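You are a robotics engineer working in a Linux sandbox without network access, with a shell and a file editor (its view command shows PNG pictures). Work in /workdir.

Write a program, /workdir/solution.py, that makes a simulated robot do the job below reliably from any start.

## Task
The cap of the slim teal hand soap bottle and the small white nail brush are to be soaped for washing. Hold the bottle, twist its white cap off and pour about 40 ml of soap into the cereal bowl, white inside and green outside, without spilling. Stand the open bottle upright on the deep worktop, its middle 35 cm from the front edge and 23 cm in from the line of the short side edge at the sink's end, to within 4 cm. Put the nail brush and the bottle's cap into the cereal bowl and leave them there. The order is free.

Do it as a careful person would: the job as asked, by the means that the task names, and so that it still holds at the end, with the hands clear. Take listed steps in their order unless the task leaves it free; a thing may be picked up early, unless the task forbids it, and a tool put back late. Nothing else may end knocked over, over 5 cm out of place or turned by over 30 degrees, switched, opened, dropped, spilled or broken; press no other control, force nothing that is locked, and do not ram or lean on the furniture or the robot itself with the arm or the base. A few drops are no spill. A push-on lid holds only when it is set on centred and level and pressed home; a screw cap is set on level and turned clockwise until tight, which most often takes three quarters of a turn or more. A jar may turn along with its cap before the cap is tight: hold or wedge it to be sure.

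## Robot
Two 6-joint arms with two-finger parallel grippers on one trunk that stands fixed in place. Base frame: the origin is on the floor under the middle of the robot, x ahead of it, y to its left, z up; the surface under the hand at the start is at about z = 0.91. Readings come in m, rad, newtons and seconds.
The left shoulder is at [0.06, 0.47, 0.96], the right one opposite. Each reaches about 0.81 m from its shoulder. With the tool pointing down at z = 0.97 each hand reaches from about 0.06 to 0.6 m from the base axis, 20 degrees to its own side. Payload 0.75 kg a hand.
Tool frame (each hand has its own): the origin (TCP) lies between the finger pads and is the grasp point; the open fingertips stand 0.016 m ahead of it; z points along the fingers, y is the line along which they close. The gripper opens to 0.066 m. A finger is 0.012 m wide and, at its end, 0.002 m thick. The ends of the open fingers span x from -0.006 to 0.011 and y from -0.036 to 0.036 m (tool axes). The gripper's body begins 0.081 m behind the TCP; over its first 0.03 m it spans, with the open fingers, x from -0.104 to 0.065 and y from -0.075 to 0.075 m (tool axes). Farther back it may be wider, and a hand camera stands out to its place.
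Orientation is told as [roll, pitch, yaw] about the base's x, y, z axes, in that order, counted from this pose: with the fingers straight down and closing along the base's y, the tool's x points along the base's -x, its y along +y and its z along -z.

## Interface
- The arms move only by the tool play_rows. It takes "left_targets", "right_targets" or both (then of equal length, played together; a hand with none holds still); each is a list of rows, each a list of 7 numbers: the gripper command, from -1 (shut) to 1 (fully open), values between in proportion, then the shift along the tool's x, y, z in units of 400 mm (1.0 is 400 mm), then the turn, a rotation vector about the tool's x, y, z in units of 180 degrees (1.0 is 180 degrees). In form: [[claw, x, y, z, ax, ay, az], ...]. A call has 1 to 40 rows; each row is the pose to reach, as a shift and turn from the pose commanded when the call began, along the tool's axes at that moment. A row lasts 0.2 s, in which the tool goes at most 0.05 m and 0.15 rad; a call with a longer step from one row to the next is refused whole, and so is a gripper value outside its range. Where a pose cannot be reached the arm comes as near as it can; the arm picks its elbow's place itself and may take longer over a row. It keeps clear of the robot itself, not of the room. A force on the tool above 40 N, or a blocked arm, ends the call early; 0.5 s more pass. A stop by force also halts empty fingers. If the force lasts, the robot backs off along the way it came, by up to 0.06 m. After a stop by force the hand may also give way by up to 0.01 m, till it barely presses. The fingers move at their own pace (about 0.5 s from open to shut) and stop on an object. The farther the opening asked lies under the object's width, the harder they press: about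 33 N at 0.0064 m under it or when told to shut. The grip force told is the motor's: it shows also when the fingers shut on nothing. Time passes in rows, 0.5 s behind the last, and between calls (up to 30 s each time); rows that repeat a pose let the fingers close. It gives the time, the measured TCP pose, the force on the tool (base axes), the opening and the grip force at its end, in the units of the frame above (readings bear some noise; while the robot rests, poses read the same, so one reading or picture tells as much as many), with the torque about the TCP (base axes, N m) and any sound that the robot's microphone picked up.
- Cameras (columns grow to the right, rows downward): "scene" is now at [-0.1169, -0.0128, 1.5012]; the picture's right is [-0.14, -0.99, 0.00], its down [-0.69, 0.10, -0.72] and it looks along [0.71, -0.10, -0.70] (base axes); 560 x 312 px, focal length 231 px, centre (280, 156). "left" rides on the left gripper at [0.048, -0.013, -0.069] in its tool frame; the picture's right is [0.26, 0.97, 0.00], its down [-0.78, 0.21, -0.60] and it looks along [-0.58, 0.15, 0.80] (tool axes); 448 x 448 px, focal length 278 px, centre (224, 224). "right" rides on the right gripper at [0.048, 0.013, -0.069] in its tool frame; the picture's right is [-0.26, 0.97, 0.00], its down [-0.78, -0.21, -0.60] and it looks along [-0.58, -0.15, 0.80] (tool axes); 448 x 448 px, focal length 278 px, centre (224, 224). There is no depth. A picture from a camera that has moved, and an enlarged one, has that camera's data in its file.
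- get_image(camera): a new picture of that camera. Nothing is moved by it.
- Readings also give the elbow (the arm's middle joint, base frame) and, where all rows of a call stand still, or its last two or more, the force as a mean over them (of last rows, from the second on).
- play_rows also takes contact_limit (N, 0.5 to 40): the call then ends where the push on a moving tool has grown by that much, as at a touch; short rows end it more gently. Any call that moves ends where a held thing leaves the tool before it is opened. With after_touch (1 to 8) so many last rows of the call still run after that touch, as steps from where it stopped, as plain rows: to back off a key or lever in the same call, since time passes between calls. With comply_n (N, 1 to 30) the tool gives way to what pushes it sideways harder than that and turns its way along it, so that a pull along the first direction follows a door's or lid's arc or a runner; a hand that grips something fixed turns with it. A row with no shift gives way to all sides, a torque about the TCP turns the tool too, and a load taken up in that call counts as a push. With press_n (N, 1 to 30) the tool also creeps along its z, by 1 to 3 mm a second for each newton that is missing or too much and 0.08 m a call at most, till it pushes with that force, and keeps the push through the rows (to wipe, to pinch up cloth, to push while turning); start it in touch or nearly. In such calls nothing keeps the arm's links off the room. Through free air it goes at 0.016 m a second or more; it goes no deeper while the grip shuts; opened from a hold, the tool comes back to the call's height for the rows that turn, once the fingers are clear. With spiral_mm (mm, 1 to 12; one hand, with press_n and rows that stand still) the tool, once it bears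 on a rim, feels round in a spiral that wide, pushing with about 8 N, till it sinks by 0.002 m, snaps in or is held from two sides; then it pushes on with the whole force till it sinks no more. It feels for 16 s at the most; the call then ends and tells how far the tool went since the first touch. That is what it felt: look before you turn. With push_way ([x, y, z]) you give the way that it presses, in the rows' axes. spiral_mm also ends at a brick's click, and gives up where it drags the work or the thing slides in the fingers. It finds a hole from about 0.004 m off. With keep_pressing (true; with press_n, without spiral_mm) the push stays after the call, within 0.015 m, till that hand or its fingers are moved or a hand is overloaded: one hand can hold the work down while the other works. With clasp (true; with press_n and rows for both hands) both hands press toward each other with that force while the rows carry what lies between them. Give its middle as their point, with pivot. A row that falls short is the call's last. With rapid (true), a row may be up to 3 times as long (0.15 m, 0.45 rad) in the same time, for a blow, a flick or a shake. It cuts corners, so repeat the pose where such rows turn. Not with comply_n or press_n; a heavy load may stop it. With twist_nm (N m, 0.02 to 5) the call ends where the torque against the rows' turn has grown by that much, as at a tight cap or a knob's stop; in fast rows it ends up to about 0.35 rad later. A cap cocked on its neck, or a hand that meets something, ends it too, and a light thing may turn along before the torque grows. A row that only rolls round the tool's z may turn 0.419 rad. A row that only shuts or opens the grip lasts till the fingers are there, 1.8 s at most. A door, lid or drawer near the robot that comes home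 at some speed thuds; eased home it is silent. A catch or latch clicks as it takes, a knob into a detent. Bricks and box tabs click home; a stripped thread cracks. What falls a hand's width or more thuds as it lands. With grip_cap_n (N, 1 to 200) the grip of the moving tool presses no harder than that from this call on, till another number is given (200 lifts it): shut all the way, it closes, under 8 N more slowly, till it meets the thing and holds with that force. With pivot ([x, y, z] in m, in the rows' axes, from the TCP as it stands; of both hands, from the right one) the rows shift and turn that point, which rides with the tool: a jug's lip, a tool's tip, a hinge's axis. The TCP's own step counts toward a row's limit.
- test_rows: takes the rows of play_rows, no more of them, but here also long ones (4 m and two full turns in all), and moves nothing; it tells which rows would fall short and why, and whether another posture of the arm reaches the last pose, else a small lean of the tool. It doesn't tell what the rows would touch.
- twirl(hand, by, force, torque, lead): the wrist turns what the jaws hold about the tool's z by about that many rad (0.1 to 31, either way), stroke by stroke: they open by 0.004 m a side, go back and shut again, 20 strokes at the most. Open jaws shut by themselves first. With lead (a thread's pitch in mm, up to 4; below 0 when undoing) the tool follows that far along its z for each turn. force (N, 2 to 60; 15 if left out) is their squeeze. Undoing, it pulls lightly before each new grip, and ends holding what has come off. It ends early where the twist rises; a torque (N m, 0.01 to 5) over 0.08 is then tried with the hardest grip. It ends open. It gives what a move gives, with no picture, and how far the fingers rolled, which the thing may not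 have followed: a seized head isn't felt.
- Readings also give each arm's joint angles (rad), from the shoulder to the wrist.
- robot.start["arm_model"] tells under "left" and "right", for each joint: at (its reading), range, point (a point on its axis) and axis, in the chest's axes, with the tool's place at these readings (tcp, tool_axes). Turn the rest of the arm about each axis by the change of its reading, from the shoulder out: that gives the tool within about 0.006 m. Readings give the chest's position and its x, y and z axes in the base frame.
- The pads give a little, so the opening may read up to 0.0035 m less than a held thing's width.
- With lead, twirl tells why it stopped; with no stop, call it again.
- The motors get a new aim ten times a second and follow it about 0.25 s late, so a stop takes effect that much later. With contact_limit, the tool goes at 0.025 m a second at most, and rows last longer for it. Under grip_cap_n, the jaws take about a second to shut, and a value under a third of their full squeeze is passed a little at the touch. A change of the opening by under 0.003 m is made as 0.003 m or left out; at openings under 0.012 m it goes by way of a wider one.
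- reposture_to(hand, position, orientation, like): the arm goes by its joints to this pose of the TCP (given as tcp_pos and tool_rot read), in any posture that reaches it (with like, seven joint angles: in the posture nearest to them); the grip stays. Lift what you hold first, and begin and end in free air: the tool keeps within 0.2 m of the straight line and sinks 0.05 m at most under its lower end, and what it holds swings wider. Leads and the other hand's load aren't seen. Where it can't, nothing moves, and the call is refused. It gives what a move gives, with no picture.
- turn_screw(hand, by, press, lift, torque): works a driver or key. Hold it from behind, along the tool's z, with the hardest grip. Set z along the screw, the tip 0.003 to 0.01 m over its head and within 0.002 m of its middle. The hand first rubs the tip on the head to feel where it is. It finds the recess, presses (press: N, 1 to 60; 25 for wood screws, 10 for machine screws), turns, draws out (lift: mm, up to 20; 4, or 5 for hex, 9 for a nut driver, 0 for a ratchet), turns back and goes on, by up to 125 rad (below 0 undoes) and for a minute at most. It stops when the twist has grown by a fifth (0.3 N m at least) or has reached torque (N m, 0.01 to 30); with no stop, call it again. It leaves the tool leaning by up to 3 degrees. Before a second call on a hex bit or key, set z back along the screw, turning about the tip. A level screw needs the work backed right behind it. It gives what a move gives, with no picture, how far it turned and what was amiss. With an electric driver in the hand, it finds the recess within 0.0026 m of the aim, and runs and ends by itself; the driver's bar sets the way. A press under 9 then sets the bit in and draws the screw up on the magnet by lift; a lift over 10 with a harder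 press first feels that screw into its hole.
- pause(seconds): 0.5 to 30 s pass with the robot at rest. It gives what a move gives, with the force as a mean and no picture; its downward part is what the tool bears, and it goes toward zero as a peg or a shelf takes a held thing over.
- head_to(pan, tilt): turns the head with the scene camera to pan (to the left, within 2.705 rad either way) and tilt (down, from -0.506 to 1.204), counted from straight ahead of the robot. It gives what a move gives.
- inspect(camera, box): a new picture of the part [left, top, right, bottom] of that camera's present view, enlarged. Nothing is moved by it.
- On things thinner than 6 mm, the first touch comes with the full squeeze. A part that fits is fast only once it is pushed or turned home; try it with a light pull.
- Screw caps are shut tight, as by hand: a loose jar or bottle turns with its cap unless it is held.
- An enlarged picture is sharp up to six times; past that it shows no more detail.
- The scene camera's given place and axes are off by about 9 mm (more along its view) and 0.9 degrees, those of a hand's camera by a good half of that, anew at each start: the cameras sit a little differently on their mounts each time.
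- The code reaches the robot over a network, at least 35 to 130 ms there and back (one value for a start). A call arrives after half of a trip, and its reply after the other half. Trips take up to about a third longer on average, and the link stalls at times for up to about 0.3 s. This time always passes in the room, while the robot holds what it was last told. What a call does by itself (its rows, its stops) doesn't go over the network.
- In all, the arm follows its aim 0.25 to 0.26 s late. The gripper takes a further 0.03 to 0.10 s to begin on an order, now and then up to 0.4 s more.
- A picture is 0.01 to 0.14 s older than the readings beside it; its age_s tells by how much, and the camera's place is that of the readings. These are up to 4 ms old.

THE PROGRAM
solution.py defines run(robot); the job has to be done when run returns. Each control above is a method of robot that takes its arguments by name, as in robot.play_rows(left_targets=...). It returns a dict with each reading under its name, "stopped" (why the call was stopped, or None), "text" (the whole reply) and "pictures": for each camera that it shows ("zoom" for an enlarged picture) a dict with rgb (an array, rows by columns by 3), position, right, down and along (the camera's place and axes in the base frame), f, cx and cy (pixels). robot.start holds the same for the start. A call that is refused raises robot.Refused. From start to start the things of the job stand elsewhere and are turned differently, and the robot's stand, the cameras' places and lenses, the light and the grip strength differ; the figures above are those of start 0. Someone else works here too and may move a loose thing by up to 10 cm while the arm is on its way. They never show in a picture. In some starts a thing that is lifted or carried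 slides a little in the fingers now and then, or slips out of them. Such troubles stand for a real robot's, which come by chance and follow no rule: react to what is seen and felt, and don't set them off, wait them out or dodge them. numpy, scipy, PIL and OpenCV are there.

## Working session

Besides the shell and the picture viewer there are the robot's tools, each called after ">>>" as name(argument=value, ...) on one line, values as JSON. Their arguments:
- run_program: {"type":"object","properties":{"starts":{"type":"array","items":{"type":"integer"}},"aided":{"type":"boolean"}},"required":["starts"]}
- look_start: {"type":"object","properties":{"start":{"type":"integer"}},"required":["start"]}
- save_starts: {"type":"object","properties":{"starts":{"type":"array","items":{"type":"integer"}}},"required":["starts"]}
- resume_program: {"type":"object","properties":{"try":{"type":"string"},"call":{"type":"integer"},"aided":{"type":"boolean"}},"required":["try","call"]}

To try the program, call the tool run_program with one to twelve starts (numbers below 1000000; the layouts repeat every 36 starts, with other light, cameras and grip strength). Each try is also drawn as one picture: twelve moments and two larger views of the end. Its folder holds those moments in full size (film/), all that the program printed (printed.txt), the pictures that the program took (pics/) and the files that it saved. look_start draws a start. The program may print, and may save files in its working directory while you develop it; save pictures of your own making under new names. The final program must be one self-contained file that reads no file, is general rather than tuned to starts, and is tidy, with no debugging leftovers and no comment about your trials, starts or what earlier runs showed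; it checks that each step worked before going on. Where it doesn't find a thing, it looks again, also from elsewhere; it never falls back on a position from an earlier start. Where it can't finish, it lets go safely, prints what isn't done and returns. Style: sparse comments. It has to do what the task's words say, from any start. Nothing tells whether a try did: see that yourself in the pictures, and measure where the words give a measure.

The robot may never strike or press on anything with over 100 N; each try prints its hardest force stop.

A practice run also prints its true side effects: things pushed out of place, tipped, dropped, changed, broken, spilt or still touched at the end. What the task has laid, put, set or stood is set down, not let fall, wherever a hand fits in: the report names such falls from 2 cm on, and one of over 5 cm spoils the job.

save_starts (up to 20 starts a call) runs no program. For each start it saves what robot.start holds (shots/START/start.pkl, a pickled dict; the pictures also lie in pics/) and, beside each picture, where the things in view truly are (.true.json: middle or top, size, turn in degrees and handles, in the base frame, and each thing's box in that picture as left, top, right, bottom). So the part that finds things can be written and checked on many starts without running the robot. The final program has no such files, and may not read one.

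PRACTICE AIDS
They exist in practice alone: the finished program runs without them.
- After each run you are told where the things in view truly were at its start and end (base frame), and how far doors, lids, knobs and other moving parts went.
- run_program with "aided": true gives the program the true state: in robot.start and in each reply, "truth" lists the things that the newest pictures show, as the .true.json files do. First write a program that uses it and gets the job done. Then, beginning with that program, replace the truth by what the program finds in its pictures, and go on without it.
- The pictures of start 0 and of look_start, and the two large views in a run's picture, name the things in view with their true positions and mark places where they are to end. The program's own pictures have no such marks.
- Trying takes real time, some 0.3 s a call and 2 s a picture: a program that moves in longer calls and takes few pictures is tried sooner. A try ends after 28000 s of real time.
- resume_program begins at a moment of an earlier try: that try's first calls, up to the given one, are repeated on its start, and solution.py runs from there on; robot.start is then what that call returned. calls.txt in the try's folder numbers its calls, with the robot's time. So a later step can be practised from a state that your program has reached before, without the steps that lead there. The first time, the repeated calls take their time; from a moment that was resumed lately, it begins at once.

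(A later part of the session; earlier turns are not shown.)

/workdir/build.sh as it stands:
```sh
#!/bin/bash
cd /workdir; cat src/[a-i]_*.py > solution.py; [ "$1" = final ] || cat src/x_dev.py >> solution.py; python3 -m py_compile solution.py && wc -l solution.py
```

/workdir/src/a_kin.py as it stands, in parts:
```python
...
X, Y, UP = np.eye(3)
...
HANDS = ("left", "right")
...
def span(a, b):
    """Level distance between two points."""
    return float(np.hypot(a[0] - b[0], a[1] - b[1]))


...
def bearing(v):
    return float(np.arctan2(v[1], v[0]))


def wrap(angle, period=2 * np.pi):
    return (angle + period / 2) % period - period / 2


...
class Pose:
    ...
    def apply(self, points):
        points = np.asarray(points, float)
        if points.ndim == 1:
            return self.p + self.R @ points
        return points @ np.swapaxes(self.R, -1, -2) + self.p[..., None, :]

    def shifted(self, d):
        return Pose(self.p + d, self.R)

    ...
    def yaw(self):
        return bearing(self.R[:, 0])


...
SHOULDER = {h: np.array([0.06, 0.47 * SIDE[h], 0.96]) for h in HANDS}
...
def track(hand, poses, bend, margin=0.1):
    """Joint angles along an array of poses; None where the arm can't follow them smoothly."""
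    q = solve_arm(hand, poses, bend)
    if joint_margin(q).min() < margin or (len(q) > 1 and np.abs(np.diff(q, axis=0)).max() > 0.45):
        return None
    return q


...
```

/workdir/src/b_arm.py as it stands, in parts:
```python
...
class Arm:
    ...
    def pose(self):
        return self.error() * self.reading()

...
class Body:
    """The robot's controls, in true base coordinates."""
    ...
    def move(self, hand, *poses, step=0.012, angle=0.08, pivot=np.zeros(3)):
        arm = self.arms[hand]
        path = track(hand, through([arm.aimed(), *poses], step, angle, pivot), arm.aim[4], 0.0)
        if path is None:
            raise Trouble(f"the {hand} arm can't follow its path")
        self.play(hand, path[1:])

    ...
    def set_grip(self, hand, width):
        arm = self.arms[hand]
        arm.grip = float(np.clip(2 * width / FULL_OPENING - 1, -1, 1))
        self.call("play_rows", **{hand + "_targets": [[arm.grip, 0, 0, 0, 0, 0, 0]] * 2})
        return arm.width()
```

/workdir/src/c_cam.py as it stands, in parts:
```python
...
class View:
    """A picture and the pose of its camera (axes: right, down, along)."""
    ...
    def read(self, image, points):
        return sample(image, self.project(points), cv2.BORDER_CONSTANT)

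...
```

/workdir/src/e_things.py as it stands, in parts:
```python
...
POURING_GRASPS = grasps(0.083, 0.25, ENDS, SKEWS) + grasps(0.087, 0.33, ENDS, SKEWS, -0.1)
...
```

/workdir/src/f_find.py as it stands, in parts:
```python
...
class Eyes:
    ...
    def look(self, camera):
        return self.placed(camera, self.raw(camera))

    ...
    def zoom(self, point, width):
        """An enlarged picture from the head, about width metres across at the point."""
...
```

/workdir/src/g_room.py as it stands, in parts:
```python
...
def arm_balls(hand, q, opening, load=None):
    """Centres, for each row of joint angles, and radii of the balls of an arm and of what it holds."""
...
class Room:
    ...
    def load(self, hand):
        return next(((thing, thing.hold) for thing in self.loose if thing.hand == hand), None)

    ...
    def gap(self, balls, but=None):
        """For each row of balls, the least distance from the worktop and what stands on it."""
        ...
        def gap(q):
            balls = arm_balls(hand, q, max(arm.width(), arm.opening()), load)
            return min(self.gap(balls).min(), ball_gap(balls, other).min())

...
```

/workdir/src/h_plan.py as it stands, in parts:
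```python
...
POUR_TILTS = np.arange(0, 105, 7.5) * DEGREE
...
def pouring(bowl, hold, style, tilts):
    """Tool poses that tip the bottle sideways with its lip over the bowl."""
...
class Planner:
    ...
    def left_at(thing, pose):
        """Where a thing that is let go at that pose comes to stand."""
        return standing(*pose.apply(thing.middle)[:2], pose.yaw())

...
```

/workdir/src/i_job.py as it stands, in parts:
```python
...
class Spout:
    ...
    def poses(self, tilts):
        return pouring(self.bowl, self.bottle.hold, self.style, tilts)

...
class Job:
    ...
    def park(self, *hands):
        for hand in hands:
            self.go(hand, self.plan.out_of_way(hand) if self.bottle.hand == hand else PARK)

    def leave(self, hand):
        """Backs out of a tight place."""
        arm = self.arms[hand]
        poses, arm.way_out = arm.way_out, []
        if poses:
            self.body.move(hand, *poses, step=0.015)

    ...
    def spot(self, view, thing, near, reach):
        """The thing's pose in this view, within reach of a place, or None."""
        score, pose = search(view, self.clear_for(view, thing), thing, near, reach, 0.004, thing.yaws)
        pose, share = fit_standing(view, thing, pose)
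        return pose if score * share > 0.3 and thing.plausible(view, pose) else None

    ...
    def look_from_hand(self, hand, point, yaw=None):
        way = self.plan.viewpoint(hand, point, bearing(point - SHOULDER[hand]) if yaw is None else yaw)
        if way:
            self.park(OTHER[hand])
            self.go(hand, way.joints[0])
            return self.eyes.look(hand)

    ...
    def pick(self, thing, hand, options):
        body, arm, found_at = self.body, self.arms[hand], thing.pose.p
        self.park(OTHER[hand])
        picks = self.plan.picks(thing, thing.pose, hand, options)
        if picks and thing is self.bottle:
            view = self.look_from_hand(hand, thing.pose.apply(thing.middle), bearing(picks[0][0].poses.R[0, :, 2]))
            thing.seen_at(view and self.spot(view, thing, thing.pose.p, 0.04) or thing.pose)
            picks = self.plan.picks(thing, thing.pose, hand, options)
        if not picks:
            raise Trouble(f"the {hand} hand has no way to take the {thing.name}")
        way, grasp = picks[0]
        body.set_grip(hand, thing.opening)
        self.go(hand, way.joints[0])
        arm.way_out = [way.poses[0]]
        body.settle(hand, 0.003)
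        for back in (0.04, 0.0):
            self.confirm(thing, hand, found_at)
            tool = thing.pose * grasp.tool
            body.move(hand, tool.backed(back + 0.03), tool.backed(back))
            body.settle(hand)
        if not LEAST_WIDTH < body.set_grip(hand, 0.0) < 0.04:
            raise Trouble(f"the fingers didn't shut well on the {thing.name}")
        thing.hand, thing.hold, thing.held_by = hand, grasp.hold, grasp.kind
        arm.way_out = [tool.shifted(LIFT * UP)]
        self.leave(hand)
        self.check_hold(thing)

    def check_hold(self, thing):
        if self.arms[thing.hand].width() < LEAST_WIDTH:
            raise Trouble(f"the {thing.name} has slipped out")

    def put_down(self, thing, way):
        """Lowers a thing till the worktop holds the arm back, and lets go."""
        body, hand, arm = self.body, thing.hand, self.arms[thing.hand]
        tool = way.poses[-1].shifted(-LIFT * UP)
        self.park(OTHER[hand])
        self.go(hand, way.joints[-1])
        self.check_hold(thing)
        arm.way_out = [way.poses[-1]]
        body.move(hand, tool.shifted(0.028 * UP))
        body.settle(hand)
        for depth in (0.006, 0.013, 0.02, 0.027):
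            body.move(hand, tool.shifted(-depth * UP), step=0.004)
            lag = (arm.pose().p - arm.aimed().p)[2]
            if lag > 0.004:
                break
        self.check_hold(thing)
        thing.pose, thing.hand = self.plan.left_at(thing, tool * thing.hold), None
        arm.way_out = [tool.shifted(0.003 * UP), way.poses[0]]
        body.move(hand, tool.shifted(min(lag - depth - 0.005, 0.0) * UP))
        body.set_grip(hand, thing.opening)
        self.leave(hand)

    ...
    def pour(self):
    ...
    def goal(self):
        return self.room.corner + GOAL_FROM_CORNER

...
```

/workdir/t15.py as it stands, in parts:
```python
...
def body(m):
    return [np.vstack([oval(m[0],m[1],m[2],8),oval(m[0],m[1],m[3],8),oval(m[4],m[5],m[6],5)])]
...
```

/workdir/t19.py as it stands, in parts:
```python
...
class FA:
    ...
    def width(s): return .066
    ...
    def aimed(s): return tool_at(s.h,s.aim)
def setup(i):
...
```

```bash
cd /workdir; python3 - <<'E'
s=open('src/i_job.py').read()
a=s.index('        for depth in (0.006, 0.013, 0.02, 0.027):'); b=s.index('        body.set_grip(hand, thing.opening)\n        self.leave(hand)\n\n    def takers')
s=s[:a]+'''        for depth in (0.007, 0.013, 0.019, 0.025):
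            body.move(hand, tool.shifted(-depth * UP), step=0.004)
            if (arm.pose().p - arm.aimed().p)[2] > 0.0035:
                break
        self.check_hold(thing)
        thing.pose, thing.hand = self.plan.left_at(thing, tool * thing.hold), None
        arm.way_out = [tool.shifted((0.01 - depth) * UP), way.poses[0]]
'''+s[b:]
open('src/i_job.py','w').write(s)
E
cat > src/x_dev.py <<'E'


# ======== development logging ========
import pickle, time, traceback, builtins
np.set_printoptions(suppress=True, linewidth=200, precision=3)
NAMES = {'bottle': 'hand soap bottle', 'cap': 'lid', 'nail brush': 'nail brush', 'bowl': 'cereal bowl'}
DEV = dict(n=0, truth={}, job=None, log=[], when={}, text=[], limit=680, share=0, score=0)
class Abort(BaseException): pass
def say(*a):
    j = DEV['job']; DEV['text'].append(' '.join(['[%3d %5.1f]' % (DEV['n'], j.body.state['time_s'])] + [str(x) for x in a]))
def print(*a):
    say('##', *a); builtins.print('%.0f' % DEV['job'].body.state['time_s'], *[str(x)[:110] for x in a])
def tr(name): return DEV['truth'].get(NAMES[name])
def err(thing, pose):
    t = tr(thing.name)
    if not t or not pose: return ''
    return 'err %s yaw %.0f' % (np.round((pose.p - t['centre'])[:2] * 1000), np.degrees(wrap(pose.yaw() - np.radians(t['yaw']), np.pi)) if len(thing.yaws) > 1 else 0)
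_call = Body.call
def call(self, control, **kw):
    if self.state['time_s'] > DEV['limit']: raise Abort()
    DEV['n'] += 1
    r = _call(self, control, **kw)
    j = DEV['job']
    if r.get('stopped') or 'out of reach' in r.get('text', '') or 'sound' in r or 'heard' in r.get('text',''):
        say('!!', control, r.get('stopped'), r.get('sound'), [l for l in r['text'].split('\n') if not l.startswith(('left_', 'right_', 'chest', 'head', 'time'))])
    for h in HANDS:
        w = r.get(h + '_width'); load = j.room.load(h)
        if w is not None and load and abs(w - DEV.get('w' + h, w)) > 0.001: say('   width', h, load[0].name, DEV['w' + h], '->', w)
        if w is not None: DEV['w' + h] = w
    if control in ('get_image', 'inspect'):
        for t in r.get('truth', []):
            if t['name'] in NAMES.values():
                th = next(x for x in (j.bottle, j.cap, j.brush, j.bowl) if NAMES[x.name] == t['name'])
                old = DEV['truth'].get(t['name']); DEV['truth'][t['name']] = dict(t, n=DEV['n'])
                hand = th.hand or (th is j.cap and j.bottle.capped and j.bottle.hand)
                if th.hand:
                    P = j.arms[th.hand].pose(); mid = {'bottle': .081, 'cap': .0075, 'nail brush': .019}[th.name]
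                    d = (np.array(t['centre']) - (P * th.hold).apply(mid * UP)) @ P.R * 1000
                    tilt = np.degrees(np.arccos(np.clip((P * th.hold).R[2, 2], -1, 1)))
                    last = DEV['when'].get(th.name)
                    if last is None or np.abs(last - d).max() > 2.5:
                        say('   held', th.name, 'off (tool axes)', np.round(d), 'tilt true/own', t['tilt'], round(tilt), 'w', j.arms[th.hand].width()); DEV['when'][th.name] = d
                elif old and not hand and th.name not in DEV['when'] and (np.abs(np.array(old['centre']) - t['centre']).max() > 0.003 or abs(old['tilt'] - t['tilt']) > 3):
                    say('   MOVED', th.name, old['centre'], '->', t['centre'], 'yaw', old['yaw'], t['yaw'], 'tilt', t['tilt'])
                elif not hand and th.name in DEV['when']:
                    del DEV['when'][th.name]; say('   left', th.name, t['centre'], 'yaw', t['yaw'], 'tilt', t['tilt'], 'meant', (th.pose or th.sunk_at).p)
    return r
Body.call = call
def wrapped(cls, name, fmt=None, pre=None):
    f = getattr(cls, name)
    def g(self, *a, **k):
        if pre: pre(self, *a)
        elif not fmt: say('>', name, *[getattr(x, 'name', x if isinstance(x, str) else '%.2f' % x.score if isinstance(x, Way) else '') for x in a])
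        r = f(self, *a, **k)
        if fmt: fmt(self, r, *a)
        return r
    setattr(cls, name, g)
for n in ('prepare', 'pick', 'put_down', 'set_aside', 'uncap', 'pour', 'stand_bottle', 'sink'): wrapped(Job, n)
_search, _fit, _fitcap = search, fit_standing, fit_cap
def search(*a):
    r = _search(*a); DEV['score'] = r[0]; return r
def fit_standing(*a):
    r = _fit(*a); DEV['share'], DEV['fit'] = r[1], r[0]; return r
def keep(kind, view, **k):
    DEV['log'].append(dict(kind=kind, n=DEV['n'], rgb=view.rgb.astype(np.uint8), f=view.f, centre=view.centre, pose=(view.pose.p, view.pose.R), close=view.close,
                           tint=view.tint, truth=dict(DEV['truth']), **k))
_grade = View.grade
def grade(self, tint):
    self.tint = tint; return _grade(self, tint)
View.grade = grade
def fit_cap(view, seat, reach):
    r = _fitcap(view, seat, reach); t = tr('cap')
    say('   cap shift', np.round(r[0] @ seat.R * 1000, 1), 'share %.2f' % r[1], 'err', t and np.round((seat.apply(.0075 * UP) + r[0] - t['centre']) @ seat.R * 1000))
    keep('cap', view, reach=reach, seat=(seat.p, seat.R), shift=r[0]); return r
def _spot(self, r, view, thing, near, reach, least=0):
    say('   spot', thing.name, 'hand' if view.close else 'head', 'OK' if r else 'no', 'score %.2f share %.2f' % (DEV['score'], DEV['share']), 'shift', np.round((DEV['fit'].p - near)[:2] * 1000), err(thing, DEV['fit']))
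    keep('spot', view, thing=thing.name, near=near, reach=reach, fit=(DEV['fit'].p, DEV['fit'].R), ok=bool(r), capped=self.bottle.capped)
wrapped(Job, 'spot', _spot)
wrapped(Job, 'respot', lambda self, r, view, thing: _spot(self, r, view, thing, thing.pose.p, 0))
def _rim(self, r, view):
    if view.close or not r: say('   rim', 'hand' if view.close else 'head', r, 'share %.2f' % DEV['share'], err(self.bowl, DEV['fit']))
    keep('rim', view, fit=(DEV['fit'].p, DEV['fit'].R))
wrapped(Job, 'follow_rim', _rim)
def _gauge(self, r):
    b = self.bottle
    say('   gauge', r and round(r, 1), 'tilt', b.hand and round(np.degrees(np.arccos((self.arms[b.hand].pose() * b.hold).R[2, 2])), 1), 'rim %.2f' % DEV['share'])
wrapped(Job, 'gauge', _gauge)
wrapped(Job, 'calibrate', lambda self, r, h: say('   zero', h, np.round(np.degrees(self.arms[h].zero), 1), 'mount', np.round(self.eyes.mount[h].p * 1000, 1)))
wrapped(Job, 'align_head', lambda self, r: say('   head shift', np.round(self.eyes.mount['scene'].p * 1000, 1), 'corner', self.room.corner, err(self.bowl, self.bowl.pose)))
wrapped(Body, 'set_grip', lambda self, r, h, w: say('   grip', h, w, r, 'lag', np.round((self.arms[h].pose().p - self.arms[h].aimed().p) * 1000)))
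def held(job, thing, tag, head=True):
    if thing.hand:
        arm = job.arms[thing.hand]; P = arm.pose()
        views = [job.eyes.look(thing.hand)] + ([job.eyes.zoom((P * thing.hold).apply(thing.middle), 0.42)] if head else [])
        for v in views:
            keep('held', v, thing=thing.name, tag=tag, hand=thing.hand, tool=(P.p, P.R), hold=(thing.hold.p, thing.hold.R), capped=job.bottle.capped, width=arm.width())
wrapped(Job, 'pick', lambda self, r, thing, *a: held(self, thing, 'picked', thing is self.bottle), lambda *a: 0)
wrapped(Job, 'reach_cap', None, lambda self, *a: held(self, self.bottle, 'uncap'))
wrapped(Job, 'uncap', lambda self, r: held(self, self.cap, 'off', False), lambda *a: 0)
wrapped(Job, 'trickle', lambda self, r, sp: say('   ran at', np.degrees(r)), lambda self, sp: (say('   style', np.round(sp.style, 3)), held(self, self.bottle, 'trickle')))
def _tip(self, tilt, *a):
    if self.tilt == 0 or tilt == 0: held(DEV['job'], self.bottle, 'tip %.0f' % np.degrees(self.tilt))
wrapped(Spout, 'tip', None, _tip)
def _move(self, r, hand, *poses):
    import sys
    f = sys._getframe(2); j = DEV['job']; load = j.room.load(hand)
    if f.f_code.co_name == 'put_down':
        say('   down', np.round((self.arms[hand].aimed().p - f.f_locals['tool'].p)[2] * 1000), 'lag', np.round((self.arms[hand].pose().p - self.arms[hand].aimed().p) * 1000, 1))
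        if 'depth' not in f.f_locals: held(j, load[0], 'down', load[0] is j.bottle)
wrapped(Body, 'move', _move)
def _sunk(self, r, thing):
    h = min(HANDS, key=lambda h: span(self.arms[h].pose().p, self.bowl.pose.p))
    keep('sunk', self.eyes.look(h), thing=thing.name, fit=(self.bowl.pose.p, self.bowl.pose.R), at=(thing.sunk_at.p, thing.sunk_at.R))
wrapped(Job, 'sink', _sunk, lambda *a: 0)
def run(robot):
    job = DEV['job'] = Job(robot)
    try:
        job.run()
        keep('end', job.eyes.zoom(job.bowl.pose.p + 0.04 * UP, 0.3), fit=(job.bowl.pose.p, job.bowl.pose.R)); job.eyes.look('scene')
        say('END poured', job.poured, 'goal', job.goal(), {k: (t['centre'], t['tilt']) for k, t in DEV['truth'].items()})
        builtins.print('END %.0f s, poured %.1f' % (job.body.state['time_s'], job.poured))
        if LEVEL and not job.bottle.hand:
            v = job.look_from_hand('right', job.bottle.pose.apply(job.bottle.middle))
            if v: job.spot(v, job.bottle, job.bottle.pose.p, 0.02)
            job.park(*HANDS)
    except BaseException as e:
        say(traceback.format_exc()); builtins.print('CRASH', repr(e))
    pickle.dump(DEV['log'], open('log.pkl', 'wb')); open('dev.txt', 'w').write('\n'.join(DEV['text']) + '\n')
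LEVEL = True
E
sed -i 's/^        self.leave(hand)\n        self.eyes.look(hand)$//' src/i_job.py; python3 - <<'E'
s=open('/workdir/src/i_job.py').read()
s=s.replace("        self.leave(hand)\n        self.eyes.look(hand)\n","        self.leave(hand)\n")
open('/workdir/src/i_job.py','w').write(s)
E
./build.sh; cat > t27.py <<'E'
exec(open('t19.py').read().split("if __name__")[0])
for i in range(0,36):
    room,P,bowl,bottle,cap,brush=setup(i); bottle.pose=None; s='%2d'%i
    for h in HANDS:
        t0=time.time(); po=P.pour(h,bottle,POURING_GRASPS[0].hold)
        s+=' | '+('%.2f %s %.1fs'%(po.score,np.array(po.poses[1:])*[1,1000,1000],time.time()-t0) if po else '--')
    print(s)
E
python3 t27.py
```

```text
1880 solution.py
 0 | 0.67 [ 1. 90. 12.] 0.1s | 0.68 [-1. 90. 12.] 0.2s
 1 | 0.67 [ 1. 90. 12.] 0.1s | 0.68 [-1. 90. 12.] 0.2s
 2 | 0.67 [ 1. 90. 12.] 0.1s | 0.67 [-1. 90. 12.] 0.1s
 3 | 0.67 [ 1. 90. 12.] 0.2s | 0.67 [-1. 90. 12.] 0.2s
 4 | 0.67 [ 1. 90. 12.] 0.1s | 0.68 [-1. 90. 12.] 0.2s
 5 | -- | 0.68 [-1. 90. 12.] 0.2s
 6 | -0.33 [ 1. 55. 24.] 0.0s | 0.68 [-1. 90. 12.] 0.2s
 7 | 0.67 [ 1. 90. 12.] 0.1s | 0.68 [-1. 90. 12.] 0.2s
 8 | 0.67 [ 1. 90. 12.] 0.2s | 0.67 [-1. 90. 12.] 0.2s
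 9 | 0.67 [ 1. 90. 12.] 0.1s | 0.68 [-1. 90. 12.] 0.2s
10 | 0.67 [ 1. 90. 12.] 0.2s | 0.67 [-1. 90. 12.] 0.2s
11 | -- | 0.67 [-1. 90. 12.] 0.2s
12 | 0.67 [ 1. 90. 12.] 0.1s | 0.68 [-1. 90. 12.] 0.2s
13 | -0.29 [ 1. 55. 24.] 0.0s | 0.68 [-1. 90. 12.] 0.2s
14 | 0.67 [ 1. 90. 12.] 0.1s | 0.68 [-1. 90. 12.] 0.2s
15 | -- | 0.68 [-1. 90. 12.] 0.2s
16 | 0.67 [ 1. 90. 12.] 0.1s | 0.68 [-1. 90. 12.] 0.2s
17 | 0.67 [ 1. 90. 12.] 0.1s | 0.68 [-1. 90. 12.] 0.2s
18 | 0.67 [ 1. 90. 12.] 0.1s | 0.68 [-1. 90. 12.] 0.2s
19 | 0.67 [ 1. 90. 12.] 0.1s | 0.68 [-1. 90. 12.] 0.2s
20 | 0.67 [ 1. 90. 12.] 0.1s | 0.68 [-1. 90. 12.] 0.2s
21 | 0.68 [ 1. 90. 12.] 0.2s | 0.67 [-1. 90. 12.] 0.1s
22 | 0.63 [ 1. 90. 24.] 0.1s | 0.68 [-1. 90. 12.] 0.2s
23 | 0.67 [ 1. 90. 12.] 0.1s | 0.67 [-1. 90. 12.] 0.2s
24 | -- | 0.68 [-1. 90. 12.] 0.2s
25 | 0.68 [ 1. 90. 12.] 0.2s | 0.67 [-1. 90. 12.] 0.1s
26 | 0.67 [ 1. 90. 12.] 0.1s | 0.67 [-1. 90. 12.] 0.1s
27 | 0.67 [ 1. 90. 12.] 0.1s | 0.68 [-1. 90. 12.] 0.2s
28 | 0.67 [ 1. 90. 12.] 0.2s | 0.67 [-1. 90. 12.] 0.2s
29 | 0.17 [ 1. 55. 24.] 0.1s | 0.68 [-1. 90. 12.] 0.2s
30 | -- | 0.67 [-1. 90. 12.] 0.2s
31 | 0.67 [ 1. 90. 12.] 0.1s | 0.68 [-1. 90. 12.] 0.2s
32 | 0.63 [ 1. 90. 24.] 0.1s | 0.68 [-1. 90. 12.] 0.2s
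33 | 0.67 [ 1. 90. 12.] 0.1s | 0.68 [-1. 90. 12.] 0.2s
34 | 0.67 [ 1. 90. 12.] 0.1s | 0.67 [-1. 90. 12.] 0.1s
35 | 0.67 [ 1. 90. 12.] 0.2s | 0.67 [-1. 90. 12.] 0.2s
```

```bash
cd /workdir; cat > t27.py <<'E'
exec(open('t19.py').read().split("if __name__")[0])
room,P,bowl,bottle,cap,brush=setup(0); bottle.pose=None; h='right'
for g in (POURING_GRASPS[0],POURING_GRASPS[-1]):
  print(g.kind)
  for height in (0.04,0.055,0.065,0.075,0.09):
    s='%.3f'%height
    for short in (0,0.006,0.012,0.018,0.024):
        po=pouring(bowl.pose,g.hold,(bearing(bowl.pose.p-SHOULDER[h]),-1,height,short),POUR_TILTS)
        q=track(h,po,1); q=q if q is not None else track(h,po,-1)
        gp=room.gap(arm_balls(h,q,0.03,(bottle,g.hold)))
        s+='  %3.0f@%2.0f (%3.0f)'%(gp.min()*1000,np.degrees(POUR_TILTS[gp.argmin()]),gp[-2]*1000)
    print(s)
E
python3 t27.py
```

```text
(0.083, 0.25)
0.040  -17@82 (-12)  -12@82 ( -9)   -7@82 ( -4)   -6@82 ( -1)   -5@82 (  0)Traceback (most recent call last):
  File "/workdir/t27.py", line 10, in <module>
    gp=room.gap(arm_balls(h,q,0.03,(bottle,g.hold)))
                ~~~~~~~~~^^^^^^^^^^^^^^^^^^^^^^^^^^
  File "<string>", line 27, in arm_balls
  File "<string>", line 149, in arm_points
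IndexError: index 1 is out of bounds for axis 0 with size 1
```

```bash
cd /workdir; sed -i 's/q=track(h,po,1); q=q if q is not None else track(h,po,-1)/q=solve_arm(h,po,1)/' t27.py; python3 t27.py
```

```text
(0.083, 0.25)
0.040  -17@82 (-12)  -12@82 ( -9)   -7@82 ( -4)   -6@82 ( -1)   -5@82 (  0)
0.055   -2@82 (  1)   -1@82 (  3)    1@82 (  6)    5@82 (  9)    9@82 ( 13)
0.065   -1@82 (  2)    5@82 (  8)   10@82 ( 13)   13@82 ( 17)   16@82 ( 20)
0.075    4@82 (  7)    9@82 ( 12)   14@82 ( 17)   19@82 ( 22)   24@82 ( 27)
0.090   15@82 ( 19)   18@82 ( 22)   22@82 ( 26)   27@82 ( 30)   31@82 ( 35)
(0.087, 0.33)
0.040  -12@82 (-12)  -16@82 (-13)  -12@82 ( -9)   -7@82 ( -4)   -5@82 ( -1)
0.055   -5@82 ( -5)   -1@82 (  1)   -0@82 (  3)    2@82 (  6)    6@82 (  9)
0.065   -5@82 ( -3)    0@82 (  2)    6@82 (  8)   11@82 ( 14)   14@82 ( 17)
0.075    1@82 (  3)    5@82 (  7)   10@82 ( 12)   15@82 ( 17)   21@82 ( 22)
0.090   14@82 ( 16)   17@82 ( 19)   20@82 ( 22)   24@82 ( 26)   28@82 ( 30)
```

>>> run_program(starts=[0,1,3,5,10,11,13,19,21,24,26,28], aided=true)

```text
start 0: the program ran to its end; ended at 359 s after 275 calls; force stops 0; side effects: none; picture: runs/022_start0/film.png
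truly, at the start (base frame, m): hand soap bottle middle [0.559, 0.026, 0.991], turned -150.0 degrees; cereal bowl middle [0.348, -0.146, 0.944], turned -174.0 degrees; deep worktop top [0.64, 0.42, 0.91], turned -90.0 degrees; nail brush middle [0.459, 0.239, 0.929], turned -154.0 degrees; lid middle [0.559, 0.026, 1.068], turned -150.0 degrees; scrubbing brush middle [0.37, 0.443, 0.952], turned -90.0 degrees; mug middle [0.37, 0.582, 0.957], turned -90.0 degrees; mug middle [0.37, 0.732, 0.957], turned -90.0 degrees; potato middle [0.585, 0.335, 0.939], turned -70.0 degrees; side plate middle [0.613, 0.59, 0.92], turned -90.0 degrees; spoon middle [0.605, 0.447, 0.919], turned -10.0 degrees; cucumber end middle [0.575, 0.235, 0.933], turned -90.0 degrees; potato middle [0.66, 0.315, 0.939], turned -20.0 degrees
truly, at the end (base frame, m): hand soap bottle middle [0.603, -0.003, 0.991], turned -114.0 degrees; cereal bowl middle [0.348, -0.146, 0.944], turned -174.0 degrees; deep worktop top [0.64, 0.42, 0.91], turned -90.0 degrees; nail brush middle [0.327, -0.142, 0.94], turned 82.0 degrees; lid middle [0.358, -0.147, 0.925], turned 100.0 degrees; scrubbing brush middle [0.37, 0.443, 0.952], turned -90.0 degrees; mug middle [0.37, 0.582, 0.957], turned -90.0 degrees; mug middle [0.37, 0.732, 0.957], turned -90.0 degrees; potato middle [0.585, 0.335, 0.939], turned -70.0 degrees; side plate middle [0.613, 0.59, 0.92], turned -90.0 degrees; spoon middle [0.605, 0.447, 0.919], turned -10.0 degrees; cucumber end middle [0.575, 0.235, 0.933], turned -90.0 degrees; potato middle [0.66, 0.315, 0.939], turned -20.0 degrees
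truly, parts that move: cutlery drawer slides from 0 (shut) to 420 (open) mm: 0 at the start, 0 to 0 on the way, 0 at the end; kettle lid turns from 0 (shut) to 82 (open) degrees: -0 at the start, -0 to -0 on the way, -0 at the end; kettle switch turns from 0 (shut) to 14 (open) degrees: 0 at the start, 0 to 0 on the way, 0 at the end; towel drawer slides from 0 (shut) to 420 (open) mm: 0 at the start, 0 to 0 on the way, 0 at the end
END 351 s, poured 44.0

start 1: the program ran to its end; ended at 298 s after 251 calls; force stops 0; side effects: none; picture: runs/022_start1/film.png
truly, at the start (base frame, m): hand soap bottle middle [0.538, 0.068, 0.991], turned 22.0 degrees; cereal bowl middle [0.37, -0.145, 0.944], turned -130.0 degrees; deep worktop top [0.64, 0.42, 0.91], turned -90.0 degrees; nail brush middle [0.358, 0.092, 0.929], turned -74.0 degrees; lid middle [0.538, 0.068, 1.068], turned 22.0 degrees; scrubbing brush middle [0.37, 0.443, 0.952], turned -90.0 degrees; cucumber end middle [0.575, 0.235, 0.933], turned -90.0 degrees; carrot top middle [0.6, 0.19, 0.933], turned -90.0 degrees
truly, at the end (base frame, m): hand soap bottle middle [0.606, -0.003, 0.991], turned 56.0 degrees; cereal bowl middle [0.37, -0.144, 0.944], turned -130.0 degrees; deep worktop top [0.64, 0.42, 0.91], turned -90.0 degrees; nail brush middle [0.36, -0.162, 0.94], turned 149.0 degrees; lid middle [0.381, -0.139, 0.925], turned 176.0 degrees; scrubbing brush middle [0.37, 0.443, 0.952], turned -90.0 degrees; mug middle [0.37, 0.582, 0.957], turned -90.0 degrees; mug middle [0.37, 0.732, 0.957], turned -90.0 degrees; potato middle [0.585, 0.335, 0.939], turned -70.0 degrees; side plate middle [0.613, 0.59, 0.92], turned -90.0 degrees; spoon middle [0.605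, 0.447, 0.919], turned -10.0 degrees; cucumber end middle [0.575, 0.235, 0.933], turned -90.0 degrees; potato middle [0.66, 0.315, 0.939], turned -20.0 degrees
truly, parts that move: kettle lid turns from 0 (shut) to 82 (open) degrees: -0 at the start, -0 to -0 on the way, -0 at the end; cutlery drawer slides from 0 (shut) to 420 (open) mm: 0 at the start, 0 to 0 on the way, 0 at the end; kettle switch turns from 0 (shut) to 14 (open) degrees: 0 at the start, 0 to 0 on the way, 0 at the end; towel drawer slides from 0 (shut) to 420 (open) mm: 0 at the start, 0 to 0 on the way, 0 at the end
END 291 s, poured 37.8

start 3: the program ran to its end; ended at 309 s after 264 calls; force stops 0; side effects: none; picture: runs/022_start3/film.png
truly, at the start (base frame, m): hand soap bottle middle [0.529, -0.101, 0.991], turned 3.0 degrees; cereal bowl middle [0.408, -0.019, 0.944], turned 87.0 degrees; deep worktop top [0.64, 0.42, 0.91], turned -90.0 degrees; nail brush middle [0.546, 0.087, 0.929], turned 170.0 degrees; lid middle [0.529, -0.101, 1.068], turned 3.0 degrees; cucumber end middle [0.575, 0.235, 0.933], turned -90.0 degrees; carrot top middle [0.6, 0.19, 0.933], turned -90.0 degrees; scrubbing brush middle [0.37, 0.443, 0.952], turned -90.0 degrees
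truly, at the end (base frame, m): hand soap bottle middle [0.608, 0.0, 0.991], turned 75.0 degrees; cereal bowl middle [0.408, -0.019, 0.944], turned 87.0 degrees; deep worktop top [0.64, 0.42, 0.91], turned -90.0 degrees; nail brush middle [0.41, -0.017, 0.941], turned 155.0 degrees; lid middle [0.405, -0.044, 0.929], turned 109.0 degrees; scrubbing brush middle [0.37, 0.443, 0.952], turned -90.0 degrees; mug middle [0.37, 0.582, 0.957], turned -90.0 degrees; mug middle [0.37, 0.732, 0.957], turned -90.0 degrees; potato middle [0.585, 0.335, 0.939], turned -70.0 degrees; side plate middle [0.613, 0.59, 0.92], turned -90.0 degrees; spoon middle [0.605, 0.447, 0.919], turned -10.0 degrees; cucumber end middle [0.575, 0.235, 0.933], turned -90.0 degrees; potato middle [0.66, 0.315, 0.939], turned -20.0 degrees
truly, parts that move: kettle lid turns from 0 (shut) to 82 (open) degrees: -0 at the start, -0 to -0 on the way, -0 at the end; cutlery drawer slides from 0 (shut) to 420 (open) mm: 0 at the start, 0 to 0 on the way, 0 at the end
END 301 s, poured 46.1

start 5: the program ran to its end; ended at 314 s after 260 calls; force stops 0; side effects: none; picture: runs/022_start5/film.png
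truly, at the start (base frame, m): hand soap bottle middle [0.603, -0.164, 0.991], turned -166.0 degrees; cereal bowl middle [0.457, -0.259, 0.944], turned 172.0 degrees; deep worktop top [0.69, 0.27, 0.91], turned -90.0 degrees; nail brush middle [0.487, 0.063, 0.929], turned 29.0 degrees; lid middle [0.603, -0.164, 1.068], turned -166.0 degrees; mug middle [0.42, 0.432, 0.957], turned -90.0 degrees; mug middle [0.42, 0.582, 0.957], turned -90.0 degrees; scrubbing brush middle [0.42, 0.293, 0.952], turned -90.0 degrees; tumbler middle [0.42, 0.75, 0.956], turned -90.0 degrees; side plate middle [0.663, 0.44, 0.92], turned -90.0 degrees
truly, at the end (base frame, m): hand soap bottle middle [0.651, -0.148, 0.991], turned 171.0 degrees; cereal bowl middle [0.457, -0.259, 0.944], turned 171.0 degrees; deep worktop top [0.69, 0.27, 0.91], turned -90.0 degrees; nail brush middle [0.441, -0.271, 0.949], turned 128.0 degrees; lid middle [0.464, -0.261, 0.925], turned 119.0 degrees; mug middle [0.42, 0.432, 0.957], turned -90.0 degrees; mug middle [0.42, 0.582, 0.957], turned -90.0 degrees; scrubbing brush middle [0.42, 0.293, 0.952], turned -90.0 degrees; tumbler middle [0.42, 0.75, 0.956], turned -90.0 degrees; side plate middle [0.663, 0.44, 0.92], turned -90.0 degrees
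truly, parts that move: soap pump slides from 0 (shut) to 13 (open) mm: -0 at the start, -0 to -0 on the way, -0 at the end; wide utensil drawer slides from 0 (shut) to 420 (open) mm: 0 at the start, 0 to 0 on the way, 0 at the end; kettle lid turns from 0 (shut) to 82 (open) degrees: -0 at the start, -0 to -0 on the way, -0 at the end; cutlery drawer slides from 0 (shut) to 420 (open) mm: 0 at the start, 0 to 0 on the way, 0 at the end
END 308 s, poured 40.3

start 10: the program ran to its end; ended at 295 s after 257 calls; force stops 0; side effects: none; picture: runs/022_start10/film.png
truly, at the start (base frame, m): hand soap bottle middle [0.553, 0.175, 0.991], turned 81.0 degrees; cereal bowl middle [0.374, 0.042, 0.944], turned 99.0 degrees; deep worktop top [0.64, 0.52, 0.91], turned -90.0 degrees; nail brush middle [0.395, 0.322, 0.929], turned 50.0 degrees; lid middle [0.553, 0.175, 1.068], turned 81.0 degrees; cucumber end middle [0.575, 0.335, 0.933], turned -90.0 degrees; carrot top middle [0.6, 0.29, 0.933], turned -90.0 degrees; scrubbing brush middle [0.37, 0.543, 0.952], turned -90.0 degrees
truly, at the end (base frame, m): hand soap bottle middle [0.606, 0.098, 0.991], turned 164.0 degrees; cereal bowl middle [0.374, 0.042, 0.944], turned 99.0 degrees; deep worktop top [0.64, 0.52, 0.91], turned -90.0 degrees; nail brush middle [0.374, 0.039, 0.941], turned 178.0 degrees; lid middle [0.373, 0.066, 0.928], turned 142.0 degrees; scrubbing brush middle [0.37, 0.543, 0.952], turned -90.0 degrees; mug middle [0.37, 0.682, 0.957], turned -90.0 degrees; potato middle [0.585, 0.435, 0.939], turned -70.0 degrees; cucumber end middle [0.575, 0.335, 0.933], turned -90.0 degrees; carrot top middle [0.6, 0.29, 0.933], turned -90.0 degrees; spoon middle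 [0.605, 0.547, 0.919], turned -10.0 degrees; plastic board middle [0.63, 0.36, 0.915], turned -90.0 degrees; potato middle [0.66, 0.415, 0.939], turned -20.0 degrees; mug middle [0.37, 0.832, 0.957], turned -90.0 degrees; squeezed lime half middle [0.65, 0.325, 0.932], turned -90.0 degrees; side plate middle [0.613, 0.69, 0.92], turned -90.0 degrees
truly, parts that move: cutlery drawer slides from 0 (shut) to 420 (open) mm: 0 at the start, 0 to 0 on the way, 0 at the end; kettle lid turns from 0 (shut) to 82 (open) degrees: -0 at the start, -0 to -0 on the way, -0 at the end
END 288 s, poured 43.7

start 11: the program ran to its end; ended at 252 s after 195 calls; force stops 0; side effects: hand soap is still touched; picture: runs/022_start11/film.png
truly, at the start (base frame, m): hand soap bottle middle [0.564, -0.069, 0.991], turned 106.0 degrees; cereal bowl middle [0.634, -0.213, 0.944], turned 75.0 degrees; deep worktop top [0.69, 0.37, 0.91], turned -90.0 degrees; nail brush middle [0.489, 0.227, 0.929], turned -140.0 degrees; lid middle [0.564, -0.069, 1.068], turned 106.0 degrees; mug middle [0.42, 0.532, 0.957], turned -90.0 degrees; scrubbing brush middle [0.42, 0.393, 0.952], turned -90.0 degrees; mug middle [0.42, 0.682, 0.957], turned -90.0 degrees; side plate middle [0.663, 0.54, 0.92], turned -90.0 degrees; potato middle [0.635, 0.285, 0.939], turned -70.0 degrees
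truly, at the end (base frame, m): hand soap bottle middle [0.492, -0.47, 1.19], turned 180.0 degrees; cereal bowl middle [0.634, -0.213, 0.944], turned 75.0 degrees; deep worktop top [0.69, 0.37, 0.91], turned -90.0 degrees; nail brush middle [0.489, 0.227, 0.929], turned -140.0 degrees; lid middle [0.481, -0.47, 1.266], turned 180.0 degrees; mug middle [0.42, 0.532, 0.957], turned -90.0 degrees; scrubbing brush middle [0.42, 0.393, 0.952], turned -90.0 degrees; mug middle [0.42, 0.682, 0.957], turned -90.0 degrees; potato middle [0.635, 0.285, 0.939], turned -70.0 degrees; side plate middle [0.663, 0.54, 0.92], turned -90.0 degrees
truly, parts that move: kettle lid turns from 0 (shut) to 82 (open) degrees: -0 at the start, -0 to -0 on the way, -0 at the end; cutlery drawer slides from 0 (shut) to 420 (open) mm: 0 at the start, 0 to 0 on the way, 0 at the end
138 Trouble in unscrewing the cap: the fingers didn't shut well on the cap
164 Trouble in unscrewing the cap: the fingers didn't shut well on the cap
188 Trouble in unscrewing the cap: the fingers didn't shut well on the cap
212 Trouble in unscrewing the cap: the fingers didn't shut well on the cap
238 Trouble in unscrewing the cap: the fingers didn't shut well on the cap
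252 Not done: unscrewing the cap
252 Not done: pouring the soap
252 Not done: standing the bottle in its place
252 Not done: putting the cap in the bowl
252 Not done: putting the nail brush in the bowl
END 252 s, poured 0.0

start 13: the program ran to its end; ended at 316 s after 308 calls; force stops 0; side effects: none; picture: runs/022_start13/film.png
truly, at the start (base frame, m): hand soap bottle middle [0.6, -0.079, 0.991], turned -84.0 degrees; cereal bowl middle [0.429, -0.211, 0.944], turned 31.0 degrees; deep worktop top [0.69, 0.32, 0.91], turned -90.0 degrees; nail brush middle [0.477, 0.035, 0.929], turned 88.0 degrees; lid middle [0.6, -0.079, 1.068], turned -84.0 degrees; mug middle [0.42, 0.482, 0.957], turned -90.0 degrees; scrubbing brush middle [0.42, 0.343, 0.952], turned -90.0 degrees; mug middle [0.42, 0.632, 0.957], turned -90.0 degrees; tumbler middle [0.42, 0.8, 0.956], turned -90.0 degrees; side plate middle [0.663, 0.49, 0.92], turned -90.0 degrees
truly, at the end (base frame, m): hand soap bottle middle [0.705, -0.276, 0.991], turned -133.0 degrees; cereal bowl middle [0.487, -0.245, 0.944], turned 80.0 degrees; deep worktop top [0.69, 0.32, 0.91], turned -90.0 degrees; nail brush middle [0.476, -0.261, 0.947], turned -40.0 degrees; lid middle [0.497, -0.244, 0.925], turned 161.0 degrees; mug middle [0.42, 0.482, 0.957], turned -90.0 degrees; scrubbing brush middle [0.42, 0.343, 0.952], turned -90.0 degrees; mug middle [0.42, 0.632, 0.957], turned -90.0 degrees; tumbler middle [0.42, 0.8, 0.956], turned -90.0 degrees; side plate middle [0.663, 0.49, 0.92], turned -90.0 degrees
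truly, parts that move: wide utensil drawer slides from 0 (shut) to 420 (open) mm: 0 at the start, 0 to 0 on the way, 0 at the end; cutlery drawer slides from 0 (shut) to 420 (open) mm: 0 at the start, 0 to 0 on the way, 0 at the end; kettle lid turns from 0 (shut) to 82 (open) degrees: -0 at the start, -0 to -0 on the way, -0 at the end; kettle switch turns from 0 (shut) to 14 (open) degrees: 0 at the start, 0 to 0 on the way, 0 at the end
272 Trouble in standing the bottle in its place: no hand has a way to finish with the bottle
272 Trouble in standing the bottle in its place: no hand has a way to finish with the bottle
308 Trouble in standing the bottle in its place: no hand has a way to finish with the bottle
308 Trouble in standing the bottle in its place: no hand has a way to finish with the bottle
308 Trouble in standing the bottle in its place: no hand has a way to finish with the bottle
308 Not done: standing the bottle in its place
END 308 s, poured 43.5

start 19: the program ran to its end; ended at 273 s after 245 calls; force stops 0; side effects: none; picture: runs/022_start19/film.png
truly, at the start (base frame, m): hand soap bottle middle [0.532, 0.068, 0.991], turned -37.0 degrees; cereal bowl middle [0.446, -0.144, 0.944], turned -121.0 degrees; deep worktop top [0.64, 0.42, 0.91], turned -90.0 degrees; nail brush middle [0.417, 0.212, 0.929], turned 138.0 degrees; lid middle [0.532, 0.068, 1.068], turned -37.0 degrees; scrubbing brush middle [0.37, 0.443, 0.952], turned -90.0 degrees; cucumber end middle [0.575, 0.235, 0.933], turned -90.0 degrees; carrot top middle [0.6, 0.19, 0.933], turned -90.0 degrees
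truly, at the end (base frame, m): hand soap bottle middle [0.603, 0.008, 0.991], turned -21.0 degrees; cereal bowl middle [0.446, -0.144, 0.944], turned -121.0 degrees; deep worktop top [0.64, 0.42, 0.91], turned -90.0 degrees; nail brush middle [0.417, 0.212, 0.929], turned 138.0 degrees; lid middle [0.458, -0.139, 0.925], turned 11.0 degrees; scrubbing brush middle [0.37, 0.443, 0.952], turned -90.0 degrees; mug middle [0.37, 0.582, 0.957], turned -90.0 degrees; mug middle [0.37, 0.732, 0.957], turned -90.0 degrees; potato middle [0.585, 0.335, 0.939], turned -70.0 degrees; side plate middle [0.613, 0.59, 0.92], turned -90.0 degrees; spoon middle [0.605, 0.447, 0.919], turned -10.0 degrees; cucumber end middle [0.575, 0.235, 0.933], turned -90.0 degrees; potato middle [0.66, 0.315, 0.939], turned -20.0 degrees
truly, parts that move: cutlery drawer slides from 0 (shut) to 420 (open) mm: 0 at the start, 0 to 0 on the way, 0 at the end; kettle lid turns from 0 (shut) to 82 (open) degrees: -0 at the start, -0 to -0 on the way, -0 at the end
256 Trouble in putting the nail brush in the bowl: no hand has a way to take the nail brush
256 Trouble in putting the nail brush in the bowl: no hand has a way to take the nail brush
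256 Trouble in putting the nail brush in the bowl: no hand has a way to take the nail brush
256 Trouble in putting the nail brush in the bowl: no hand has a way to take the nail brush
256 Trouble in putting the nail brush in the bowl: no hand has a way to take the nail brush
266 Not done: putting the nail brush in the bowl
END 266 s, poured 41.2

start 21: the program ran to its end; ended at 328 s after 278 calls; force stops 0; side effects: hand soap/cap is still touched; picture: runs/022_start21/film.png
truly, at the start (base frame, m): hand soap bottle middle [0.539, 0.174, 0.991], turned -163.0 degrees; cereal bowl middle [0.383, 0.091, 0.944], turned 71.0 degrees; deep worktop top [0.64, 0.62, 0.91], turned -90.0 degrees; nail brush middle [0.495, 0.249, 0.929], turned -145.0 degrees; lid middle [0.539, 0.174, 1.068], turned -163.0 degrees; cucumber end middle [0.575, 0.435, 0.933], turned -90.0 degrees; carrot top middle [0.6, 0.39, 0.933], turned -90.0 degrees
truly, at the end (base frame, m): hand soap bottle middle [0.597, 0.201, 0.991], turned 137.0 degrees; cereal bowl middle [0.383, 0.091, 0.944], turned 71.0 degrees; deep worktop top [0.64, 0.62, 0.91], turned -90.0 degrees; nail brush middle [0.384, 0.091, 0.941], turned 44.0 degrees; lid middle [0.303, -0.471, 1.146], turned -161.0 degrees; scrubbing brush middle [0.37, 0.643, 0.952], turned -90.0 degrees; cucumber end middle [0.575, 0.435, 0.933], turned -90.0 degrees; potato middle [0.585, 0.535, 0.939], turned -70.0 degrees; carrot top middle [0.6, 0.39, 0.933], turned -90.0 degrees; mug middle [0.37, 0.782, 0.957], turned -90.0 degrees; plastic board middle [0.63, 0.46, 0.915], turned -90.0 degrees; squeezed lime half middle [0.65, 0.425, 0.932], turned -90.0 degrees; potato middle [0.66, 0.515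, 0.939], turned -20.0 degrees
truly, parts that move: cutlery drawer slides from 0 (shut) to 420 (open) mm: 0 at the start, 0 to 0 on the way, 0 at the end; kettle lid turns from 0 (shut) to 82 (open) degrees: -0 at the start, -0 to -0 on the way, -0 at the end; kettle switch turns from 0 (shut) to 14 (open) degrees: 0 at the start, 0 to 0 on the way, 0 at the end
228 Trouble in putting the cap in the bowl: there is no place to put the cap down
228 Trouble in putting the cap in the bowl: there is no place to put the cap down
317 Trouble in putting the cap in the bowl: there is no place to put the cap down
317 Trouble in putting the cap in the bowl: there is no place to put the cap down
317 Trouble in putting the cap in the bowl: there is no place to put the cap down
317 Not done: putting the cap in the bowl
END 317 s, poured 43.4

start 24: the program ran to its end; ended at 287 s after 246 calls; force stops 0; side effects: none; picture: runs/022_start24/film.png
truly, at the start (base frame, m): hand soap bottle middle [0.594, -0.179, 0.991], turned 58.0 degrees; cereal bowl middle [0.418, -0.243, 0.944], turned -76.0 degrees; deep worktop top [0.69, 0.27, 0.91], turned -90.0 degrees; nail brush middle [0.356, -0.039, 0.929], turned -171.0 degrees; lid middle [0.594, -0.179, 1.068], turned 58.0 degrees; mug middle [0.42, 0.432, 0.957], turned -90.0 degrees; mug middle [0.42, 0.582, 0.957], turned -90.0 degrees; scrubbing brush middle [0.42, 0.293, 0.952], turned -90.0 degrees; tumbler middle [0.42, 0.75, 0.956], turned -90.0 degrees; side plate middle [0.663, 0.44, 0.92], turned -90.0 degrees
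truly, at the end (base frame, m): hand soap bottle middle [0.651, -0.145, 0.991], turned -18.0 degrees; cereal bowl middle [0.418, -0.243, 0.944], turned -76.0 degrees; deep worktop top [0.69, 0.27, 0.91], turned -90.0 degrees; nail brush middle [0.406, -0.239, 0.945], turned 76.0 degrees; lid middle [0.437, -0.246, 0.925], turned -71.0 degrees; mug middle [0.42, 0.432, 0.957], turned -90.0 degrees; mug middle [0.42, 0.582, 0.957], turned -90.0 degrees; scrubbing brush middle [0.42, 0.293, 0.952], turned -90.0 degrees; tumbler middle [0.42, 0.75, 0.956], turned -90.0 degrees; side plate middle [0.663, 0.44, 0.92], turned -90.0 degrees
truly, parts that move: soap pump slides from 0 (shut) to 13 (open) mm: -0 at the start, -0 to -0 on the way, -0 at the end; wide utensil drawer slides from 0 (shut) to 420 (open) mm: 0 at the start, 0 to 0 on the way, 0 at the end; kettle lid turns from 0 (shut) to 82 (open) degrees: -0 at the start, -0 to -0 on the way, -0 at the end; cutlery drawer slides from 0 (shut) to 420 (open) mm: 0 at the start, 0 to 0 on the way, 0 at the end
END 282 s, poured 42.4

start 26: the program ran to its end; ended at 331 s after 276 calls; force stops 0; side effects: nail brush was let fall 4 cm into its place; picture: runs/022_start26/film.png
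truly, at the start (base frame, m): hand soap bottle middle [0.577, 0.19, 0.991], turned 41.0 degrees; cereal bowl middle [0.589, 0.0, 0.944], turned 59.0 degrees; deep worktop top [0.69, 0.57, 0.91], turned -90.0 degrees; nail brush middle [0.436, 0.257, 0.929], turned -152.0 degrees; lid middle [0.577, 0.19, 1.068], turned 41.0 degrees; scrubbing brush middle [0.42, 0.593, 0.952], turned -90.0 degrees; cucumber end middle [0.625, 0.385, 0.933], turned -90.0 degrees; carrot top middle [0.65, 0.34, 0.933], turned -90.0 degrees
truly, at the end (base frame, m): hand soap bottle middle [0.656, 0.148, 0.991], turned -60.0 degrees; cereal bowl middle [0.588, -0.001, 0.944], turned 60.0 degrees; deep worktop top [0.69, 0.57, 0.91], turned -90.0 degrees; nail brush middle [0.589, 0.015, 0.937], turned 175.0 degrees; lid middle [0.576, -0.017, 0.925], turned 69.0 degrees; scrubbing brush middle [0.42, 0.593, 0.952], turned -90.0 degrees; mug middle [0.42, 0.732, 0.957], turned -90.0 degrees; potato middle [0.635, 0.485, 0.939], turned -70.0 degrees; cucumber end middle [0.625, 0.385, 0.933], turned -90.0 degrees; carrot top middle [0.65, 0.34, 0.933], turned -90.0 degrees; plastic board middle [0.68, 0.41, 0.915], turned -90.0 degrees
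truly, parts that move: cutlery drawer slides from 0 (shut) to 420 (open) mm: 0 at the start, 0 to 0 on the way, 0 at the end; kettle lid turns from 0 (shut) to 82 (open) degrees: -0 at the start, -0 to -0 on the way, -0 at the end
281 Trouble in putting the nail brush in the bowl: the nail brush isn't where it was
287 Trouble in putting the nail brush in the bowl: the nail brush isn't where it was
END 331 s, poured 37.1

start 28: the program ran to its end; ended at 308 s after 268 calls; force stops 0; side effects: none; picture: runs/022_start28/film.png
truly, at the start (base frame, m): hand soap bottle middle [0.564, 0.207, 0.991], turned 88.0 degrees; cereal bowl middle [0.401, 0.006, 0.944], turned -66.0 degrees; deep worktop top [0.69, 0.57, 0.91], turned -90.0 degrees; nail brush middle [0.405, 0.274, 0.929], turned 118.0 degrees; lid middle [0.564, 0.207, 1.068], turned 88.0 degrees
truly, at the end (base frame, m): hand soap bottle middle [0.655, 0.142, 0.991], turned 175.0 degrees; cereal bowl middle [0.401, 0.006, 0.944], turned -66.0 degrees; deep worktop top [0.69, 0.57, 0.91], turned -90.0 degrees; nail brush middle [0.402, 0.0, 0.941], turned -166.0 degrees; lid middle [0.396, 0.036, 0.931], turned 138.0 degrees; scrubbing brush middle [0.42, 0.593, 0.952], turned -90.0 degrees; mug middle [0.42, 0.732, 0.957], turned -90.0 degrees; potato middle [0.635, 0.485, 0.939], turned -70.0 degrees; cucumber end middle [0.625, 0.385, 0.933], turned -90.0 degrees; carrot top middle [0.65, 0.34, 0.933], turned -90.0 degrees; plastic board middle [0.68, 0.41, 0.915], turned -90.0 degrees
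truly, parts that move: cutlery drawer slides from 0 (shut) to 420 (open) mm: 0 at the start, 0 to 0 on the way, 0 at the end; kettle lid turns from 0 (shut) to 82 (open) degrees: -0 at the start, -0 to -0 on the way, -0 at the end; towel drawer slides from 0 (shut) to 420 (open) mm: 0 at the start, 0 to 0 on the way, 0 at the end
END 307 s, poured 46.5
```

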